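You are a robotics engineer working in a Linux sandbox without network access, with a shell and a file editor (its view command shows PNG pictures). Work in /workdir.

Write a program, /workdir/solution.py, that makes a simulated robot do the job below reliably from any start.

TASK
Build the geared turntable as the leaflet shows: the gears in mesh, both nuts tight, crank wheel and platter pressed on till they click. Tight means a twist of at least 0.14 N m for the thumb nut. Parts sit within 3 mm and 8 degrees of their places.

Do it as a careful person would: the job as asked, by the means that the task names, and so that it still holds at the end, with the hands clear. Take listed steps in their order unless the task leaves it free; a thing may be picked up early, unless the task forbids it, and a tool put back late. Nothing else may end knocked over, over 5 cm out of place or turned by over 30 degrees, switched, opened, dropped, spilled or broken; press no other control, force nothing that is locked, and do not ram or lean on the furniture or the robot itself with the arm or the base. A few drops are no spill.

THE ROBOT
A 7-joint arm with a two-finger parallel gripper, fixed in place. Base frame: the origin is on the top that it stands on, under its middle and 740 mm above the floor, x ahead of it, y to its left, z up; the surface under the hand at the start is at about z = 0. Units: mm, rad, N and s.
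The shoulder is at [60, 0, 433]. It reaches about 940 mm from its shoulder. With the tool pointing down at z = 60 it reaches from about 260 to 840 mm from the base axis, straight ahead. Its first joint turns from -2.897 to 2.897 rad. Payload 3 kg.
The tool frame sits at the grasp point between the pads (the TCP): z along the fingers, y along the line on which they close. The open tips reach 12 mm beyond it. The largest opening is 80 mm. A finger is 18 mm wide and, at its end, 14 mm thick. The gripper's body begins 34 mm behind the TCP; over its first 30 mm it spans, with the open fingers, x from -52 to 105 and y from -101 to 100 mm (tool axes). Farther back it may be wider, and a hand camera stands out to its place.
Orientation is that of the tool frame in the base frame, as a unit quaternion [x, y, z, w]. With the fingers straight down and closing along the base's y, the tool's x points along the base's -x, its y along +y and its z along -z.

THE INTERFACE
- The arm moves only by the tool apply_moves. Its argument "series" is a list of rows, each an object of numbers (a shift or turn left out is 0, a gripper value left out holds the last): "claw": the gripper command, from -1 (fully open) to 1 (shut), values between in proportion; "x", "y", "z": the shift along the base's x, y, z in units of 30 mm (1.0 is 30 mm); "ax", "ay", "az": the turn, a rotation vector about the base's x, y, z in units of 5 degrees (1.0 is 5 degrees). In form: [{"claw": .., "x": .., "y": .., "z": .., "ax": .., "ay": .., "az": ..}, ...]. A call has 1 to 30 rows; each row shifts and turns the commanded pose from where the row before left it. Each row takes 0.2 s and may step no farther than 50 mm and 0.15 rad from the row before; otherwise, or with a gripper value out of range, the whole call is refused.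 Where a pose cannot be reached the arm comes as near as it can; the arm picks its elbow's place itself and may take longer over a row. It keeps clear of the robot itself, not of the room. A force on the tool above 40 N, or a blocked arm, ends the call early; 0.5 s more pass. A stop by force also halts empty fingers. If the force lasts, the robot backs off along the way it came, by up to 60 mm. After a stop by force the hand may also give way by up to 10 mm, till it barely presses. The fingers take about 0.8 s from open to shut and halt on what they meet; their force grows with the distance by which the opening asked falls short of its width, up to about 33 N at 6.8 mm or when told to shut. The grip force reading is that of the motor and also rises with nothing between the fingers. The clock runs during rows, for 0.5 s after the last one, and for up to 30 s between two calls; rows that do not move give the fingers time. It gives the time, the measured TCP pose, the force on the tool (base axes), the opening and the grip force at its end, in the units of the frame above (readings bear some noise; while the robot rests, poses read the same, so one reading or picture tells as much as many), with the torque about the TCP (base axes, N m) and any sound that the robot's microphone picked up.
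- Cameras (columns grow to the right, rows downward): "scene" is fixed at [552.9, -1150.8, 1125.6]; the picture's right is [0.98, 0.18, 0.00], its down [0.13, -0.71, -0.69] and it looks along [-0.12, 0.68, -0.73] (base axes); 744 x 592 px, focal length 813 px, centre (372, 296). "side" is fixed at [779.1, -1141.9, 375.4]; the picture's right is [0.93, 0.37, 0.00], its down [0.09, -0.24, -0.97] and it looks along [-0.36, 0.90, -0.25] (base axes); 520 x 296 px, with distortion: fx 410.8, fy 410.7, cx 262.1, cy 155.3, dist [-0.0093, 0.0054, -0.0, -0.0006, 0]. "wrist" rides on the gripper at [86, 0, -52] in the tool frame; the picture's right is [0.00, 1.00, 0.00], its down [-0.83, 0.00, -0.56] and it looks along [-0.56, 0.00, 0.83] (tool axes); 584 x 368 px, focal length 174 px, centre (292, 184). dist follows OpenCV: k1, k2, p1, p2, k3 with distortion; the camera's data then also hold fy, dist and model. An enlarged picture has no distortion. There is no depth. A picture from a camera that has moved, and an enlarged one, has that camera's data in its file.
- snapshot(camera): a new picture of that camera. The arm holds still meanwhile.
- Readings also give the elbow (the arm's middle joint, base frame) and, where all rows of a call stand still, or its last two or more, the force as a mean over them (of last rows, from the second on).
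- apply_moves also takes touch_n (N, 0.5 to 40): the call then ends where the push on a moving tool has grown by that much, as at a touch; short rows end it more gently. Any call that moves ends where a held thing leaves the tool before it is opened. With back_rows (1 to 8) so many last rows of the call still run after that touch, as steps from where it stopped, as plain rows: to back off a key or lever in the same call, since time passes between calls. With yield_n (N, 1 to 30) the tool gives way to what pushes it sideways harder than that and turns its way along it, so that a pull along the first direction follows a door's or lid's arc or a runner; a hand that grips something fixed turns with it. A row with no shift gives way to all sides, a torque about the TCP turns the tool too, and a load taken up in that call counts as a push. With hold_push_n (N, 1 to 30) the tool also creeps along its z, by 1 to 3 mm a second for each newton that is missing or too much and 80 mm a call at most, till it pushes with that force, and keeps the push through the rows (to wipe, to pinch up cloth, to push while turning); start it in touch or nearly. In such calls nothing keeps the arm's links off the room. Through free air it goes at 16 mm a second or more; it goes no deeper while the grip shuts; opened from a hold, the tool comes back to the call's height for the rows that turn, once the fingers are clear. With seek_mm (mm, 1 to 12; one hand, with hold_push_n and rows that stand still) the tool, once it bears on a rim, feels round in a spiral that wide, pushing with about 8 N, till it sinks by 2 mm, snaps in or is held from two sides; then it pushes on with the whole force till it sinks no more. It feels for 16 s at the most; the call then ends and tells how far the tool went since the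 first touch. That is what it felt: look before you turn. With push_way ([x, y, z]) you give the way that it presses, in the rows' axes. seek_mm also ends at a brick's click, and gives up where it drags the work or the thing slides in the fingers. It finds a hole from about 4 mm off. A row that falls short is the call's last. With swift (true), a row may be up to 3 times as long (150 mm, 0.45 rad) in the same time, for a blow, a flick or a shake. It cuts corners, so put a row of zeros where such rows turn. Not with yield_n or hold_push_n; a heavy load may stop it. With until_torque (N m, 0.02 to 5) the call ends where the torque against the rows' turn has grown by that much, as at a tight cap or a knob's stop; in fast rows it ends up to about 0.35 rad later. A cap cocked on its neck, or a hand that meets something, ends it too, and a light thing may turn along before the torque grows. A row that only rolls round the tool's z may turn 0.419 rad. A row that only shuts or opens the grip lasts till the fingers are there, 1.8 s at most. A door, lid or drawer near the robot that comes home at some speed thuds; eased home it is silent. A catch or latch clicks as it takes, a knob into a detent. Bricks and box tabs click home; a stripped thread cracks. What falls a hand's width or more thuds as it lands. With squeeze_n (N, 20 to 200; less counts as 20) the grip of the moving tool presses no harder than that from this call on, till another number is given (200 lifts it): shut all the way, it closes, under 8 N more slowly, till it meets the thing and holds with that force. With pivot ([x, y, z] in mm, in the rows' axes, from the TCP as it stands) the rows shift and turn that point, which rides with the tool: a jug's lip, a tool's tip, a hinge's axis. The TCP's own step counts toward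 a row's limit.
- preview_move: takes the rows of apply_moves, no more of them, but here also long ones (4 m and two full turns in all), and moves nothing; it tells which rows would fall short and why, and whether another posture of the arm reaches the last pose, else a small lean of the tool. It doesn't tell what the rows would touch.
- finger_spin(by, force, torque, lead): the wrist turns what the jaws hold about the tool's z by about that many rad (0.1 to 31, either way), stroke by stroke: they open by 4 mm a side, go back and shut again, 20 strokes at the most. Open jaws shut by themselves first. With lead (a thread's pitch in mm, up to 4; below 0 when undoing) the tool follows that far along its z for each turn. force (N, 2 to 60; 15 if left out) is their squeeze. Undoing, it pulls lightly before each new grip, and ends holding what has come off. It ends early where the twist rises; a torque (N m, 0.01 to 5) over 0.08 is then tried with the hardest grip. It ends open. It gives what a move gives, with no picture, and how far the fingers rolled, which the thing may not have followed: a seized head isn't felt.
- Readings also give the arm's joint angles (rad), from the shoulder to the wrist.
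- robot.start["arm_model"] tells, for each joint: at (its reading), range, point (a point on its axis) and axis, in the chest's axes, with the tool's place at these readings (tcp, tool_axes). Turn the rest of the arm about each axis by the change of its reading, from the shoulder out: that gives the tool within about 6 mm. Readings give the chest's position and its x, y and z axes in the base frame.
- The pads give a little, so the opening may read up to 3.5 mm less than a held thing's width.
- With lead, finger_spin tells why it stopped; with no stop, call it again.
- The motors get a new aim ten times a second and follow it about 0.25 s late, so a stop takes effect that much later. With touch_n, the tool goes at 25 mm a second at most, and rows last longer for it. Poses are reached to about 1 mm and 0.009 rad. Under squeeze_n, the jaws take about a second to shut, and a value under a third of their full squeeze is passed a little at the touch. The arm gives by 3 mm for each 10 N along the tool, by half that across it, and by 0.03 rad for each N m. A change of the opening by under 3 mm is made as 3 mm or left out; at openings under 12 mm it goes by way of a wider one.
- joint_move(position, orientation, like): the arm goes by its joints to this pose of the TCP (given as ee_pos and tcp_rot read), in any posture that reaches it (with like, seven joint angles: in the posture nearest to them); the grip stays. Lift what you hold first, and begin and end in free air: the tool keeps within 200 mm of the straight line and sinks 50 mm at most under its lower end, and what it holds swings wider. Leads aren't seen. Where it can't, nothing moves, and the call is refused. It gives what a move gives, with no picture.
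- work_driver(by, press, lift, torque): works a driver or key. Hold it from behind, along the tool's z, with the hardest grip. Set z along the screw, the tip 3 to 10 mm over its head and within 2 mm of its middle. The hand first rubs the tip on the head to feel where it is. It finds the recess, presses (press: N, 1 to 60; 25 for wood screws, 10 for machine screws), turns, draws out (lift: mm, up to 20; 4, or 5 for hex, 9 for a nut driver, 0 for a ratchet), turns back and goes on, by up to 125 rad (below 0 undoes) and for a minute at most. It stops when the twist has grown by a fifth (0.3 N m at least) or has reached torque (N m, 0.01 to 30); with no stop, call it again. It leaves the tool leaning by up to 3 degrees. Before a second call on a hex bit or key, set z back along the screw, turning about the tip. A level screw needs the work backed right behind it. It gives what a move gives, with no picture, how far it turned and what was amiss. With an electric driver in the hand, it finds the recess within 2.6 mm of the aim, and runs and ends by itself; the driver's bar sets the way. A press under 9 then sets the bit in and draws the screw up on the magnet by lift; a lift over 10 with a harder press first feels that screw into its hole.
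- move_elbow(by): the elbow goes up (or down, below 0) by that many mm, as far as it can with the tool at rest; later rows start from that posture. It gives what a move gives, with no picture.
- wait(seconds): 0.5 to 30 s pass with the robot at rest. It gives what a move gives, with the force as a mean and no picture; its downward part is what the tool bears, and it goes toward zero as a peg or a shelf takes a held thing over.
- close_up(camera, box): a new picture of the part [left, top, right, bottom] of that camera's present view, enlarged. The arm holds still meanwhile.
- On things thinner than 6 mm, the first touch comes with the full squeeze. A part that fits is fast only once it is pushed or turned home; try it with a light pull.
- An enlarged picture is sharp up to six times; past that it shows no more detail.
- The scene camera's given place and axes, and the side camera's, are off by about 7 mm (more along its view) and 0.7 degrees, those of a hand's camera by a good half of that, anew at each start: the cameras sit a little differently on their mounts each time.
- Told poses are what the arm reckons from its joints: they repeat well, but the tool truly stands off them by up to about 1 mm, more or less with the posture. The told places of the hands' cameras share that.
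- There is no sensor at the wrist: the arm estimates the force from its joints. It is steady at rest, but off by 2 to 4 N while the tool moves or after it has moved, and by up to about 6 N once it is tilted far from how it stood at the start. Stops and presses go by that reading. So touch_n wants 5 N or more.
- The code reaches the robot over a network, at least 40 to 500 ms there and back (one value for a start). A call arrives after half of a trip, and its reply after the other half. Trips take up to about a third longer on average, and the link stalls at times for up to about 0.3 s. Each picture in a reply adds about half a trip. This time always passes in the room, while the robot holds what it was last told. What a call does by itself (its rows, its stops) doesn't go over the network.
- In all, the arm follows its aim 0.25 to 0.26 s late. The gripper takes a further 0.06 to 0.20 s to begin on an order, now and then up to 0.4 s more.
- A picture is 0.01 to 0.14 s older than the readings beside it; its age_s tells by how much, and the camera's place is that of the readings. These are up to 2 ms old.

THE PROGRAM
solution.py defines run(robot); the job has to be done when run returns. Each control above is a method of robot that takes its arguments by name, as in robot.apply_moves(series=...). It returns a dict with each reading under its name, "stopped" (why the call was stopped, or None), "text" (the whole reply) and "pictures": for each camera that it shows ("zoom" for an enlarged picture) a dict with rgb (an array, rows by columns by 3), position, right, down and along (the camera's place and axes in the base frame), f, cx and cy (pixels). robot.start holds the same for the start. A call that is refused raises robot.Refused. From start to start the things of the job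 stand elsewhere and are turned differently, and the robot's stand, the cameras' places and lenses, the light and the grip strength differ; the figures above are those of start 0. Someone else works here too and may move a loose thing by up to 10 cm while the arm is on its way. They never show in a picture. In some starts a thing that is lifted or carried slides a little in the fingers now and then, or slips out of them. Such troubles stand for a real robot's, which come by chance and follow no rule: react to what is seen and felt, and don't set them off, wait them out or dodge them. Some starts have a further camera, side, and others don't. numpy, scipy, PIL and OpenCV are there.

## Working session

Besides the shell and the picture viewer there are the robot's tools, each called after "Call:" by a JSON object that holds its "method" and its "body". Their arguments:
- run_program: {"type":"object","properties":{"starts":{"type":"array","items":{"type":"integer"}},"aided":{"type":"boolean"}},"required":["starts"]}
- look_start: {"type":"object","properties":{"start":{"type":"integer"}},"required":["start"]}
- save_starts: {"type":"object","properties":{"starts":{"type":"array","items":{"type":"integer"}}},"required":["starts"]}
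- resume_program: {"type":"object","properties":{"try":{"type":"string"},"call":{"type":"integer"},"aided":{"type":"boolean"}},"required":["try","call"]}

Start 0 reads:
time: 0.0
ee_pos: [483.2, 49.1, 297.7]
tcp_rot: [0.0, 1.0, 0.0, 0.001]
wrist_force: [0.0, 0.0, 0.0]
torque: [0.0, 0.0, 0.0]
gripper_width: 80.0
grasp_force: 0.1
joint angles: [0.07, -0.141, 0.045, 2.623, 0.01, 0.658, 0.108]
elbow: [97.0, 5.9, 756.9]
chest position: [-0.0, 0.1, 432.9]
chest axes: [[1.0, 0.0, 0.0], [0.0, 1.0, 0.0], [0.0, 0.0, 1.0]]
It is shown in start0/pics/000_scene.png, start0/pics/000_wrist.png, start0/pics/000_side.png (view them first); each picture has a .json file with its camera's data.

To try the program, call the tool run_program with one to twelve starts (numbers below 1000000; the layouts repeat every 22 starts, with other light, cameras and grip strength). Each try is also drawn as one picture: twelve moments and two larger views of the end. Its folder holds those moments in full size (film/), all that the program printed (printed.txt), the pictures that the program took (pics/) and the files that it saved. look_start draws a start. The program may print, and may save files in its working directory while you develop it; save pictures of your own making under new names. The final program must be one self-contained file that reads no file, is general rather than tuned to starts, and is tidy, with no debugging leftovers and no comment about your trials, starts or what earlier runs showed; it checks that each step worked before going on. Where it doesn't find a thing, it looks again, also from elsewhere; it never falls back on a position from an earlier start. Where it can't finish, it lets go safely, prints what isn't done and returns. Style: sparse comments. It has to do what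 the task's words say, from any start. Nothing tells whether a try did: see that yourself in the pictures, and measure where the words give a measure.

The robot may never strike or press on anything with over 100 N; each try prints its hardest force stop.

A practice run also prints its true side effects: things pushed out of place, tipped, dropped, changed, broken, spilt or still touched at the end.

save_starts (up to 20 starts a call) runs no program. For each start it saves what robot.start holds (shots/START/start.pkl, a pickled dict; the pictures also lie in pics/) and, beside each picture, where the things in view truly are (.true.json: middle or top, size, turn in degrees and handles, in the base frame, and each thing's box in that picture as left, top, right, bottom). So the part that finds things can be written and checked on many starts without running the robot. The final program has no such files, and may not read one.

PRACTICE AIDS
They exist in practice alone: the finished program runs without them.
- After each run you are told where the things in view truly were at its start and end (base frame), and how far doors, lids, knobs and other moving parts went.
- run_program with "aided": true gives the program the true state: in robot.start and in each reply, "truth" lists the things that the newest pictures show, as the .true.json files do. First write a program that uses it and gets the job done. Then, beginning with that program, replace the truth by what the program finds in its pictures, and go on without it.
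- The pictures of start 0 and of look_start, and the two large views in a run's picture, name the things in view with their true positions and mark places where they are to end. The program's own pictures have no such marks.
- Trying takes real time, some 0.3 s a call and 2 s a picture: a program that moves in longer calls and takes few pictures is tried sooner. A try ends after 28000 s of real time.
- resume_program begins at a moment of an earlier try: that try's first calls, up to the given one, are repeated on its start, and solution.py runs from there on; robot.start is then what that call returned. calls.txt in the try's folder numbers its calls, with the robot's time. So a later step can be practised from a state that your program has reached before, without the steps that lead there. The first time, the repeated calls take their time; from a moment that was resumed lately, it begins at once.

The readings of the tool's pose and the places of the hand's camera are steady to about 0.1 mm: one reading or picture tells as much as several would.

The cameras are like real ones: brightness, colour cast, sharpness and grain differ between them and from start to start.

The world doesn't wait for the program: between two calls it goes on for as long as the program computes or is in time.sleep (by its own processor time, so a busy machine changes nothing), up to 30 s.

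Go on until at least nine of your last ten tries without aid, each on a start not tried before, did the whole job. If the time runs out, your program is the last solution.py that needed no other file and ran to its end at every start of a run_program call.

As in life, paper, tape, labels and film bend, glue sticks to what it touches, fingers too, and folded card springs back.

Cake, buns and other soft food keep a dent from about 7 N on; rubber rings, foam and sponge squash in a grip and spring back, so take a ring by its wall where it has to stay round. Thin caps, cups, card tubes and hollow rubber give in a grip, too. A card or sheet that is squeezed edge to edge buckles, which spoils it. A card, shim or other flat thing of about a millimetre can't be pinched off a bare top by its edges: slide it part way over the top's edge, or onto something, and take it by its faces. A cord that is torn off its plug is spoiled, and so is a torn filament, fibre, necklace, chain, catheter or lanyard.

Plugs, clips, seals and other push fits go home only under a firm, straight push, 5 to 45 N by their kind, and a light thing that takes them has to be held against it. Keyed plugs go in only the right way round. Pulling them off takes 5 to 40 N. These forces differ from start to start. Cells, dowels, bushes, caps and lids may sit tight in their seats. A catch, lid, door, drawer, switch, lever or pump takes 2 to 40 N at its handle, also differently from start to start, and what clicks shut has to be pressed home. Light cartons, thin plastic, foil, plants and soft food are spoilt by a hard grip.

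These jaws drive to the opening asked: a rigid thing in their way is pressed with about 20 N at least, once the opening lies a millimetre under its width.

```bash
cd /workdir; ls -laR . | head -50; cat start0/pics/*.json; nproc; free -g; python3 -V
```

```text
.:
total 16
drwxr-xr-x  4 agent agent 4096 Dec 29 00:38 .
drwxr-xr-x 22 root  root  4096 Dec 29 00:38 ..
drwxr-xr-x  2 agent agent 4096 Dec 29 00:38 pics
drwxr-xr-x  3 agent agent 4096 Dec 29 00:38 start0

./pics:
total 8
drwxr-xr-x 2 agent agent 4096 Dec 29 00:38 .
drwxr-xr-x 4 agent agent 4096 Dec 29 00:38 ..

./start0:
total 12
drwxr-xr-x 3 agent agent 4096 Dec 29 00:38 .
drwxr-xr-x 4 agent agent 4096 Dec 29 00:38 ..
drwxr-xr-x 2 agent agent 4096 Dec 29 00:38 pics

./start0/pics:
total 1296
drwxr-xr-x 2 agent agent   4096 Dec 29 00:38 .
drwxr-xr-x 3 agent agent   4096 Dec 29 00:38 ..
-rw-r--r-- 1 agent agent    197 Jan  1  1970 000_scene.json
-rw-r--r-- 1 agent agent 682396 Jan  1  1970 000_scene.png
-rw-r--r-- 1 agent agent    271 Jan  1  1970 000_side.json
-rw-r--r-- 1 agent agent 261548 Jan  1  1970 000_side.png
-rw-r--r-- 1 agent agent    191 Jan  1  1970 000_wrist.json
-rw-r--r-- 1 agent agent 359737 Jan  1  1970 000_wrist.png
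{"position": [552.9, -1150.8, 1125.6], "right": [0.9842, 0.1769, 0.0], "down": [0.1285, -0.7149, -0.6873], "along": [-0.1216, 0.6764, -0.7264], "f": 813.3, "cx": 372.0, "cy": 296.0, "age_s": 0.082}{"position": [779.1, -1141.9, 375.4], "right": [0.9278, 0.373, 0.0], "down": [0.0948, -0.2357, -0.9672], "along": [-0.3608, 0.8974, -0.2541], "f": 410.8, "cx": 262.1, "cy": 155.3, "fy": 410.7, "dist": [-0.0093, 0.0054, -0.0, -0.0006, 0], "model": "radial", "age_s": 0.11}{"position": [396.5, 49.3, 349.6], "right": [-0.0017, 1.0, -0.0009], "down": [0.8266, 0.002, 0.5627], "along": [0.5627, 0.0002, -0.8266], "f": 174.5, "cx": 292.0, "cy": 184.0, "age_s": 0.094}2
               total        used        free      shared  buff/cache   available
Mem:               3           0           3           0           0           3
Swap:              0           0           0
Python 3.13.15
```

View /workdir/start0/pics/000_scene.png

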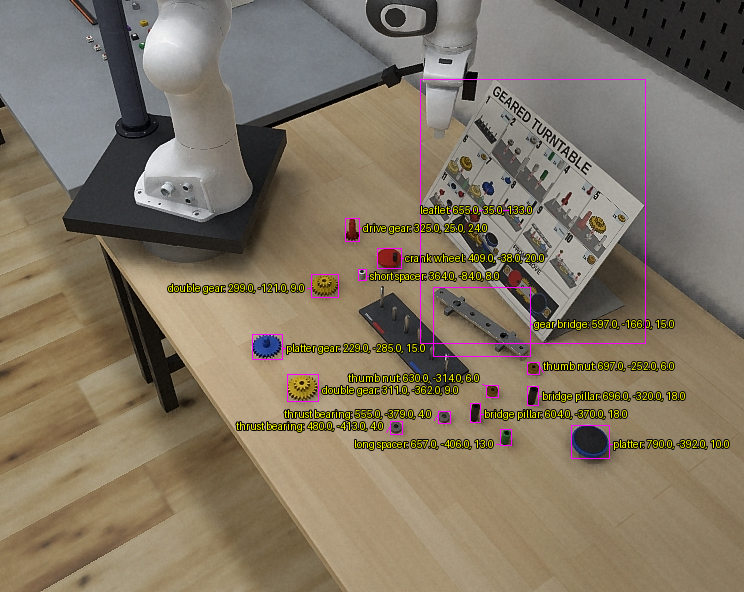

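View /workdir/start0/pics/000_wrist.png

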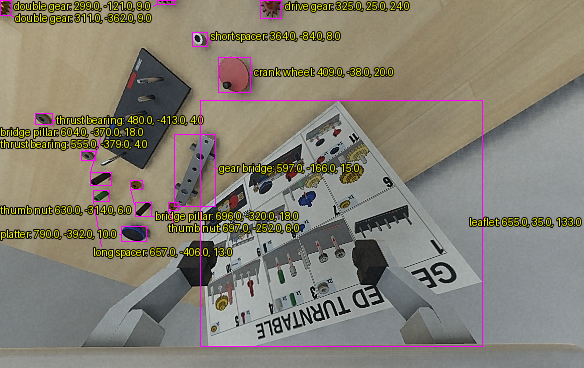

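View /workdir/start0/pics/000_side.png

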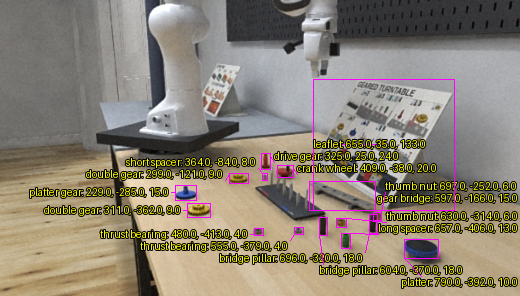

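Call:
{"method": "save_starts", "body": {"starts": [0,1,2,3,4,5,6,7,8,9,10,11]}}

```text
shots/0: start.pkl, pics/000_scene.true.json, pics/000_wrist.true.json, pics/000_side.true.json
shots/1: start.pkl, pics/000_scene.true.json, pics/000_wrist.true.json, pics/000_side.true.json
shots/2: start.pkl, pics/000_scene.true.json, pics/000_wrist.true.json, pics/000_side.true.json
shots/3: start.pkl, pics/000_scene.true.json, pics/000_wrist.true.json, pics/000_side.true.json
shots/4: start.pkl, pics/000_scene.true.json, pics/000_wrist.true.json, pics/000_side.true.json
shots/5: start.pkl, pics/000_scene.true.json, pics/000_wrist.true.json, pics/000_side.true.json
shots/6: start.pkl, pics/000_scene.true.json, pics/000_wrist.true.json, pics/000_side.true.json
shots/7: start.pkl, pics/000_scene.true.json, pics/000_wrist.true.json, pics/000_side.true.json
shots/8: start.pkl, pics/000_scene.true.json, pics/000_wrist.true.json, pics/000_side.true.json
shots/9: start.pkl, pics/000_scene.true.json, pics/000_wrist.true.json, pics/000_side.true.json
shots/10: start.pkl, pics/000_scene.true.json, pics/000_wrist.true.json, pics/000_side.true.json
shots/11: start.pkl, pics/000_scene.true.json, pics/000_wrist.true.json, pics/000_side.true.json
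```

Call:
{"method": "save_starts", "body": {"starts": [12,13,14,15,16,17,18,19,20,21]}}

```text
shots/12: start.pkl, pics/000_scene.true.json, pics/000_wrist.true.json, pics/000_side.true.json
shots/13: start.pkl, pics/000_scene.true.json, pics/000_wrist.true.json, pics/000_side.true.json
shots/14: start.pkl, pics/000_scene.true.json, pics/000_wrist.true.json, pics/000_side.true.json
shots/15: start.pkl, pics/000_scene.true.json, pics/000_wrist.true.json, pics/000_side.true.json
shots/16: start.pkl, pics/000_scene.true.json, pics/000_wrist.true.json, pics/000_side.true.json
shots/17: start.pkl, pics/000_scene.true.json, pics/000_wrist.true.json, pics/000_side.true.json
shots/18: start.pkl, pics/000_scene.true.json, pics/000_wrist.true.json, pics/000_side.true.json
shots/19: start.pkl, pics/000_scene.true.json, pics/000_wrist.true.json, pics/000_side.true.json
shots/20: start.pkl, pics/000_scene.true.json, pics/000_wrist.true.json, pics/000_side.true.json
shots/21: start.pkl, pics/000_scene.true.json, pics/000_wrist.true.json, pics/000_side.true.json
```

```bash
cd /workdir; ls -la shots/0 shots/0/pics; cat shots/0/pics/000_scene.true.json; python3 -c "
import pickle
s=pickle.load(open('shots/0/start.pkl','rb'))
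for k,v in s.items():
    if k=='pictures':
        for c,p in v.items(): print(c,{a:(b if a!='rgb' else b.shape) for a,b in p.items()})
    else: print(k,v)
"; pip list 2>/dev/null
```

```text
shots/0:
total 2388
drwxr-xr-x  3 agent agent    4096 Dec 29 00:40 .
drwxr-xr-x 24 agent agent    4096 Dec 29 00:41 ..
drwxr-xr-x  2 agent agent    4096 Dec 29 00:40 pics
-rw-r--r--  1 agent agent 2430997 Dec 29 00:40 start.pkl

shots/0/pics:
total 1300
drwxr-xr-x 2 agent agent   4096 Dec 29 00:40 .
drwxr-xr-x 3 agent agent   4096 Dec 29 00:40 ..
-rw-r--r-- 1 agent agent    197 Jan  1  1970 000_scene.json
-rw-r--r-- 1 agent agent 687459 Jan  1  1970 000_scene.png
-rw-r--r-- 1 agent agent   2685 Jan  1  1970 000_scene.true.json
-rw-r--r-- 1 agent agent    271 Jan  1  1970 000_side.json
-rw-r--r-- 1 agent agent 251421 Jan  1  1970 000_side.png
-rw-r--r-- 1 agent agent   2685 Jan  1  1970 000_side.true.json
-rw-r--r-- 1 agent agent    191 Jan  1  1970 000_wrist.json
-rw-r--r-- 1 agent agent 353552 Jan  1  1970 000_wrist.png
-rw-r--r-- 1 agent agent   2634 Jan  1  1970 000_wrist.true.json
{"time_s": 0.0, "things": [{"name": "thrust bearing", "centre": [555.0, -379.0, 4.0], "size": [19.0, 19.0, 7.0], "yaw": -173.0, "tilt": 0, "foot_top_z": [0.0, 7.0], "box": [438, 411, 450, 423]}, {"name": "bridge pillar", "centre": [696.0, -320.0, 18.0], "size": [14.0, 14.0, 35.0], "yaw": -110.0, "tilt": 0, "foot_top_z": [0.0, 35.0], "box": [527, 386, 538, 405]}, {"name": "thrust bearing", "centre": [480.0, -413.0, 4.0], "size": [19.0, 19.0, 7.0], "yaw": -3.0, "tilt": 0, "foot_top_z": [0.0, 7.0], "box": [390, 421, 402, 434]}, {"name": "bridge pillar", "centre": [604.0, -370.0, 18.0], "size": [14.0, 14.0, 35.0], "yaw": 149.0, "tilt": 0, "foot_top_z": [0.0, 35.0], "box": [470, 403, 480, 422]}, {"name":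 "short spacer", "centre": [364.0, -84.0, 8.0], "size": [14.0, 14.0, 16.0], "yaw": 49.0, "tilt": 0, "foot_top_z": [0.0, 16.0], "box": [358, 269, 366, 280]}, {"name": "long spacer", "centre": [657.0, -406.0, 13.0], "size": [14.0, 14.0, 25.0], "yaw": 14.0, "tilt": 0, "foot_top_z": [0.0, 25.0], "box": [500, 429, 511, 445]}, {"name": "drive gear", "centre": [325.0, 25.0, 24.0], "size": [28.0, 28.0, 47.0], "yaw": -24.0, "tilt": 0, "foot_top_z": [0.0, 47.0], "box": [345, 218, 359, 241]}, {"name": "double gear", "centre": [299.0, -121.0, 9.0], "size": [52.0, 52.0, 17.0], "yaw": -78.0, "tilt": 0, "foot_top_z": [0.0, 17.0], "box": [311, 274, 338, 297]}, {"name": "double gear", "centre": [311.0, -362.0, 9.0], "size": [52.0, 52.0, 17.0], "yaw": -77.0, "tilt": 0, "foot_top_z": [0.0, 17.0], "box": [287, 374, 318, 401]}, {"name": "platter gear", "centre": [229.0, -285.0, 15.0], "size": [52.0, 52.0, 29.0], "yaw": 164.0, "tilt": 0, "foot_top_z": [0.0, 29.0], "box": [252, 334, 282, 359]}, {"name": "gear bridge", "centre": [597.0, -166.0, 15.0], "size": [206.0, 26.0, 6.0], "yaw": -35.0, "tilt": 0, "foot_top_z": [12.0, 18.0], "box": [433, 287, 530, 356]}, {"name": "thumb nut", "centre": [630.0, -314.0, 6.0], "size": [20.0, 20.0, 11.0], "yaw": -46.0, "tilt": 0, "foot_top_z": [0.0, 11.0], "box": [486, 385, 498, 397]}, {"name": "thumb nut", "centre": [697.0, -252.0, 6.0], "size": [20.0, 20.0, 11.0], "yaw": -27.0, "tilt": 0, "foot_top_z": [0.0, 11.0], "box": [527, 362, 539, 374]}, {"name": "crank wheel", "centre": [409.0, -38.0, 20.0], "size": [48.0, 48.0, 40.0], "yaw": -36.0, "tilt": 0, "foot_top_z": [0.0, 40.0], "box": [377, 248, 401, 268]}, {"name": "platter", "centre": [790.0, -392.0, 10.0], "size": [58.0, 58.0, 20.0], "yaw": 174.0, "tilt": 0, "foot_top_z": [0.0, 20.0], "box": [571, 425, 609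, 458]}, {"name": "leaflet", "centre": [655.0, 35.0, 133.0], "size": [420.0, 193.0, 265.0], "yaw": -51.0, "tilt": 0, "foot_top_z": [0.0, 265.0], "box": [420, 79, 645, 343]}]}stopped None
text time: 0.0
ee_pos: [483.2, 49.1, 297.7]
tcp_rot: [0.0, 1.0, 0.0, 0.001]
wrist_force: [0.0, 0.0, 0.0]
torque: [0.0, 0.0, 0.0]
gripper_width: 80.0
grasp_force: 0.1
joint angles: [0.07, -0.141, 0.045, 2.623, 0.01, 0.658, 0.108]
elbow: [97.0, 5.9, 756.9]
chest position: [-0.0, 0.1, 432.9]
chest axes: [[1.0, 0.0, 0.0], [0.0, 1.0, 0.0], [0.0, 0.0, 1.0]]
time 0.0
ee_pos [483.2, 49.1, 297.7]
tcp_rot [0.0, 1.0, 0.0, 0.001]
wrist_force [0.0, 0.0, 0.0]
torque [0.0, 0.0, 0.0]
gripper_width 80.0
grasp_force 0.1
joint angles [0.07, -0.141, 0.045, 2.623, 0.01, 0.658, 0.108]
elbow [97.0, 5.9, 756.9]
chest position [-0.0, 0.1, 432.9]
chest axes [[1.0, 0.0, 0.0], [0.0, 1.0, 0.0], [0.0, 0.0, 1.0]]
scene {'position': array([  552.9, -1150.8,  1125.6]), 'right': array([0.9842, 0.1769, 0.    ]), 'down': array([ 0.1285, -0.7149, -0.6873]), 'along': array([-0.1216,  0.6764, -0.7264]), 'f': 813.3, 'cx': 372.0, 'cy': 296.0, 'age_s': 0.082, 'rgb': (592, 744, 3)}
wrist {'position': array([396.5,  49.3, 349.6]), 'right': array([-1.7e-03,  1.0e+00, -9.0e-04]), 'down': array([0.8266, 0.002 , 0.5627]), 'along': array([ 5.627e-01,  2.000e-04, -8.266e-01]), 'f': 174.5, 'cx': 292.0, 'cy': 184.0, 'age_s': 0.094, 'rgb': (368, 584, 3)}
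side {'position': array([  779.1, -1141.9,   375.4]), 'right': array([0.9278, 0.373 , 0.    ]), 'down': array([ 0.0948, -0.2357, -0.9672]), 'along': array([-0.3608,  0.8974, -0.2541]), 'f': 410.8, 'cx': 262.1, 'cy': 155.3, 'fy': 410.7, 'dist': array([-0.0093,  0.0054, -0.    , -0.0006,  0.    ]), 'model': 'radial', 'age_s': 0.11, 'rgb': (296, 520, 3)}
arm_model {'at': [0.07016, -0.1412, 0.04608, 2.6234, 0.00977, 0.65816, 0.10751], 'range': [[-2.86234, 2.86234], [-1.72788, 1.72788], [-2.86234, 2.86234], [0.10472, 3.03687], [-2.86234, 2.86234], [-0.57596, 3.12414], [-3.64774, 2.07694]], 'point': [[60.0, 0.0, 0.0], [60.0, 0.0, 0.0], [15.6, -3.1, 312.9], [96.7, 6.4, 324.5], [395.3, 39.4, 71.5], [395.3, 39.4, 71.5], [483.0, 48.9, -35.4]], 'axis': [[0.0, 0.0, 1.0], [-0.0701, 0.9975, 0.0], [-0.1405, -0.0099, 0.99], [-0.1155, 0.9933, -0.0065], [0.609, 0.0656, -0.7904], [-0.1077, 0.9942, -0.0005], [0.0012, -0.0003, -1.0]], 'slides': [False, False, False, False, False, False, False], 'tcp': [483.1, 48.9, -135.4], 'tool_axes': [[-1.0, -0.0005, -0.0012], [-0.0005, 1.0, -0.0003], [0.0012, -0.0003, -1.0]]}
```

```bash
cd /workdir; python3 -c "
from PIL import Image
for k in range(0,22,6):
    im=Image.new('RGB',(744*3,592*2))
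    for i in range(6):
        if k+i<22: im.paste(Image.open(f'shots/{k+i}/pics/000_scene.png'),((i%3)*744,(i//3)*592))
    im.save(f'pics/scenes_{k}.png')
"
python3 - <<'E'
import json,pickle
import numpy as np
for s in range(22):
    st=pickle.load(open(f'/workdir/shots/{s}/start.pkl','rb'))
    print(s,st['ee_pos'],st['tcp_rot'],st['chest position'],{c:(p['rgb'].shape[:2],p['f'],list(np.round(p['position']))) for c,p in st['pictures'].items() if c!='side'}, 'side' in st['pictures'])
    t=json.load(open(f'/workdir/shots/{s}/pics/000_scene.true.json'))
    print('   ',[(x['name'][:9],x['centre'][:2],x['size']) for x in t['things']] if s<4 else len(t['things']))
E
python3 -c "import numpy,scipy,cv2,PIL;print(numpy.__version__,scipy.__version__,cv2.__version__,PIL.__version__)"; python3 -c "import matplotlib"
```

```text
0 [483.2, 49.1, 297.7] [0.0, 1.0, 0.0, 0.001] [-0.0, 0.1, 432.9] {'scene': ((592, 744), 813.3, [np.float64(553.0), np.float64(-1151.0), np.float64(1126.0)]), 'wrist': ((368, 584), 174.5, [np.float64(396.0), np.float64(49.0), np.float64(350.0)])} True
    [('thrust be', [555.0, -379.0], [19.0, 19.0, 7.0]), ('bridge pi', [696.0, -320.0], [14.0, 14.0, 35.0]), ('thrust be', [480.0, -413.0], [19.0, 19.0, 7.0]), ('bridge pi', [604.0, -370.0], [14.0, 14.0, 35.0]), ('short spa', [364.0, -84.0], [14.0, 14.0, 16.0]), ('long spac', [657.0, -406.0], [14.0, 14.0, 25.0]), ('drive gea', [325.0, 25.0], [28.0, 28.0, 47.0]), ('double ge', [299.0, -121.0], [52.0, 52.0, 17.0]), ('double ge', [311.0, -362.0], [52.0, 52.0, 17.0]), ('platter g', [229.0, -285.0], [52.0, 52.0, 29.0]), ('gear brid', [597.0, -166.0], [206.0, 26.0, 6.0]), ('thumb nut', [630.0, -314.0], [20.0, 20.0, 11.0]), ('thumb nut', [697.0, -252.0], [20.0, 20.0, 11.0]), ('crank whe', [409.0, -38.0], [48.0, 48.0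, 40.0]), ('platter', [790.0, -392.0], [58.0, 58.0, 20.0]), ('leaflet', [655.0, 35.0], [420.0, 193.0, 265.0])]
1 [457.7, -160.0, 312.1] [0.0, 1.0, 0.0, 0.0] [0.2, 0.0, 432.9] {'scene': ((592, 744), 711.1, [np.float64(650.0), np.float64(-795.0), np.float64(857.0)]), 'wrist': ((368, 584), 174.5, [np.float64(370.0), np.float64(-160.0), np.float64(364.0)])} True
    [('thrust be', [560.0, -518.0], [19.0, 19.0, 7.0]), ('bridge pi', [654.0, -109.0], [14.0, 14.0, 35.0]), ('thrust be', [822.0, -196.0], [19.0, 19.0, 7.0]), ('bridge pi', [784.0, -286.0], [14.0, 14.0, 35.0]), ('short spa', [444.0, -277.0], [14.0, 14.0, 16.0]), ('long spac', [547.0, 6.0], [14.0, 14.0, 25.0]), ('drive gea', [335.0, -166.0], [28.0, 28.0, 47.0]), ('double ge', [505.0, 45.0], [52.0, 52.0, 17.0]), ('double ge', [490.0, -336.0], [52.0, 52.0, 17.0]), ('platter g', [242.0, 109.0], [52.0, 52.0, 29.0]), ('gear brid', [567.0, -114.0], [206.0, 26.0, 6.0]), ('thumb nut', [728.0, -266.0], [20.0, 20.0, 11.0]), ('thumb nut', [733.0, -149.0], [20.0, 20.0, 11.0]), ('crank whe', [314.0, -313.0], [48.0, 48.0, 40.0]), ('platter', [755.0, -451.0], [58.0, 58.0, 20.0]), ('turntable', [516.0, -191.0], [224.0, 80.0, 64.0])]
2 [465.4, -136.8, 288.7] [-0.001, 1.0, 0.0, 0.0] [0.0, 0.1, 433.0] {'scene': ((592, 744), 641.0, [np.float64(725.0), np.float64(816.0), np.float64(842.0)]), 'wrist': ((368, 584), 174.5, [np.float64(379.0), np.float64(-137.0), np.float64(341.0)])} True
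    [('thrust be', [313.0, -81.0], [19.0, 19.0, 7.0]), ('bridge pi', [344.0, 0.0], [14.0, 14.0, 35.0]), ('thrust be', [285.0, 50.0], [19.0, 19.0, 7.0]), ('bridge pi', [286.0, 146.0], [14.0, 14.0, 35.0]), ('short spa', [497.0, 315.0], [14.0, 14.0, 16.0]), ('long spac', [486.0, -74.0], [14.0, 14.0, 25.0]), ('drive gea', [470.0, 358.0], [28.0, 28.0, 47.0]), ('double ge', [662.0, 469.0], [52.0, 52.0, 17.0]), ('double ge', [422.0, 291.0], [52.0, 52.0, 17.0]), ('platter g', [764.0, 286.0], [52.0, 52.0, 29.0]), ('gear brid', [653.0, 154.0], [206.0, 26.0, 6.0]), ('thumb nut', [392.0, 3.0], [20.0, 20.0, 11.0]), ('thumb nut', [400.0, 191.0], [20.0, 20.0, 11.0]), ('crank whe', [570.0, 386.0], [48.0, 48.0, 40.0]), ('platter', [431.0, 58.0], [58.0, 58.0, 20.0]), ('parts res', [653.0, 154.0], [130.0, 50.0, 12.0])]
3 [426.7, -211.4, 309.6] [-0.002, 1.0, -0.001, -0.001] [0.1, -0.1, 433.3] {'scene': ((592, 744), 665.8, [np.float64(816.0), np.float64(-913.0), np.float64(682.0)]), 'wrist': ((368, 584), 174.5, [np.float64(341.0), np.float64(-212.0), np.float64(362.0)])} True
    [('thrust be', [467.0, -394.0], [19.0, 19.0, 7.0]), ('bridge pi', [718.0, -199.0], [14.0, 14.0, 35.0]), ('thrust be', [515.0, -353.0], [19.0, 19.0, 7.0]), ('bridge pi', [426.0, -218.0], [14.0, 14.0, 35.0]), ('short spa', [782.0, -292.0], [14.0, 14.0, 16.0]), ('long spac', [735.0, -403.0], [14.0, 14.0, 25.0]), ('drive gea', [259.0, -65.0], [28.0, 28.0, 47.0]), ('double ge', [473.0, -23.0], [52.0, 52.0, 17.0]), ('double ge', [253.0, 33.0], [52.0, 52.0, 17.0]), ('platter g', [368.0, -9.0], [52.0, 52.0, 29.0]), ('gear brid', [616.0, -118.0], [206.0, 26.0, 6.0]), ('thumb nut', [398.0, -259.0], [20.0, 20.0, 11.0]), ('thumb nut', [518.0, -414.0], [20.0, 20.0, 11.0]), ('crank whe', [340.0, -150.0], [48.0, 48.0, 40.0]), ('platter',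 [808.0, -368.0], [58.0, 58.0, 20.0]), ('turntable', [516.0, -191.0], [224.0, 80.0, 64.0])]
4 [485.1, 5.7, 284.7] [0.0, 1.0, 0.0, 0.0] [0.1, 0.0, 432.8] {'scene': ((592, 744), 575.3, [np.float64(535.0), np.float64(-798.0), np.float64(795.0)]), 'wrist': ((368, 584), 174.5, [np.float64(399.0), np.float64(6.0), np.float64(336.0)])} True
    16
5 [432.2, -54.4, 344.8] [0.002, 1.0, 0.001, -0.001] [0.1, 0.1, 432.7] {'scene': ((592, 744), 720.6, [np.float64(1066.0), np.float64(-145.0), np.float64(914.0)]), 'wrist': ((368, 584), 174.5, [np.float64(346.0), np.float64(-55.0), np.float64(397.0)])} True
    16
6 [551.7, -94.7, 249.8] [0.001, 1.0, 0.0, 0.0] [-0.1, 0.1, 432.9] {'scene': ((592, 744), 633.0, [np.float64(1024.0), np.float64(-38.0), np.float64(851.0)]), 'wrist': ((368, 584), 174.5, [np.float64(465.0), np.float64(-94.0), np.float64(302.0)])} True
    16
7 [121.0, 499.0, 343.0] [0.0, 1.0, 0.0, 0.0] [-0.2, -0.1, 432.9] {'scene': ((592, 744), 700.8, [np.float64(-448.0), np.float64(430.0), np.float64(646.0)]), 'wrist': ((368, 584), 174.5, [np.float64(34.0), np.float64(498.0), np.float64(395.0)])} True
    16
8 [107.1, 436.2, 269.5] [0.0, 1.0, 0.0, 0.0] [-0.2, -0.1, 433.0] {'scene': ((592, 744), 700.7, [np.float64(595.0), np.float64(1044.0), np.float64(731.0)]), 'wrist': ((368, 584), 174.5, [np.float64(20.0), np.float64(436.0), np.float64(321.0)])} True
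    15
9 [505.1, 241.3, 255.9] [0.0, 1.0, 0.0, 0.0] [0.2, -0.0, 433.1] {'scene': ((592, 744), 735.9, [np.float64(1206.0), np.float64(582.0), np.float64(633.0)]), 'wrist': ((368, 584), 174.5, [np.float64(419.0), np.float64(240.0), np.float64(308.0)])} True
    16
10 [269.9, 466.5, 313.7] [0.001, 1.0, 0.0, 0.0] [-0.0, -0.0, 433.0] {'scene': ((592, 744), 639.1, [np.float64(1056.0), np.float64(-111.0), np.float64(816.0)]), 'wrist': ((368, 584), 174.5, [np.float64(184.0), np.float64(467.0), np.float64(365.0)])} True
    16
11 [506.7, 239.3, 279.5] [0.001, 1.0, 0.001, 0.001] [0.1, 0.1, 433.1] {'scene': ((592, 744), 732.8, [np.float64(1128.0), np.float64(-65.0), np.float64(647.0)]), 'wrist': ((368, 584), 174.5, [np.float64(421.0), np.float64(239.0), np.float64(331.0)])} True
    16
12 [6.9, 485.5, 303.5] [0.0, 1.0, 0.001, -0.001] [0.1, 0.0, 432.9] {'scene': ((592, 744), 813.3, [np.float64(734.0), np.float64(1240.0), np.float64(1023.0)]), 'wrist': ((368, 584), 174.5, [np.float64(-79.0), np.float64(484.0), np.float64(355.0)])} True
    16
13 [547.3, 60.2, 251.5] [0.001, 1.0, 0.0, 0.0] [-0.0, 0.1, 433.0] {'scene': ((592, 744), 680.4, [np.float64(1216.0), np.float64(-39.0), np.float64(707.0)]), 'wrist': ((368, 584), 174.5, [np.float64(460.0), np.float64(60.0), np.float64(303.0)])} True
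    16
14 [444.3, -195.1, 334.1] [-0.001, 1.0, 0.0, 0.0] [-0.1, 0.1, 432.8] {'scene': ((592, 744), 663.1, [np.float64(760.0), np.float64(-938.0), np.float64(618.0)]), 'wrist': ((368, 584), 174.5, [np.float64(359.0), np.float64(-195.0), np.float64(386.0)])} True
    16
15 [493.1, 62.6, 324.4] [0.0, 1.0, 0.0, 0.0] [-0.1, 0.0, 433.0] {'scene': ((592, 744), 813.3, [np.float64(705.0), np.float64(-1229.0), np.float64(797.0)]), 'wrist': ((368, 584), 174.5, [np.float64(407.0), np.float64(63.0), np.float64(376.0)])} True
    16
16 [59.0, 536.8, 300.1] [0.0, 1.0, 0.0, 0.0] [-0.1, -0.0, 432.8] {'scene': ((592, 744), 725.0, [np.float64(954.0), np.float64(542.0), np.float64(692.0)]), 'wrist': ((368, 584), 174.5, [np.float64(-27.0), np.float64(537.0), np.float64(352.0)])} True
    16
17 [484.3, -24.4, 316.5] [0.001, 1.0, 0.0, -0.001] [0.1, -0.2, 433.0] {'scene': ((592, 744), 656.1, [np.float64(1221.0), np.float64(-41.0), np.float64(710.0)]), 'wrist': ((368, 584), 174.5, [np.float64(398.0), np.float64(-24.0), np.float64(368.0)])} True
    16
18 [238.0, 342.6, 277.6] [0.0, 1.0, 0.0, 0.0] [0.0, 0.0, 433.0] {'scene': ((592, 744), 611.7, [np.float64(1017.0), np.float64(94.0), np.float64(888.0)]), 'wrist': ((368, 584), 174.5, [np.float64(152.0), np.float64(342.0), np.float64(330.0)])} True
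    16
19 [447.8, 336.5, 325.4] [0.0, 1.0, 0.0, 0.0] [-0.1, -0.1, 432.8] {'scene': ((592, 744), 704.1, [np.float64(1057.0), np.float64(-54.0), np.float64(822.0)]), 'wrist': ((368, 584), 174.5, [np.float64(361.0), np.float64(336.0), np.float64(377.0)])} True
    16
20 [228.6, 405.7, 253.8] [0.0, 1.0, 0.0, 0.0] [0.0, -0.0, 433.0] {'scene': ((592, 744), 813.3, [np.float64(1404.0), np.float64(-133.0), np.float64(954.0)]), 'wrist': ((368, 584), 174.5, [np.float64(143.0), np.float64(406.0), np.float64(306.0)])} True
    16
21 [362.3, 322.2, 244.7] [-0.001, 1.0, 0.0, 0.001] [0.1, -0.0, 432.9] {'scene': ((592, 744), 751.7, [np.float64(1081.0), np.float64(-247.0), np.float64(654.0)]), 'wrist': ((368, 584), 174.5, [np.float64(276.0), np.float64(323.0), np.float64(297.0)])} True
    16
2.3.5 1.16.1 4.12.0 12.3.0Traceback (most recent call last):
  File "<string>", line 1, in <module>
    import matplotlib
ModuleNotFoundError: No module named 'matplotlib'
```

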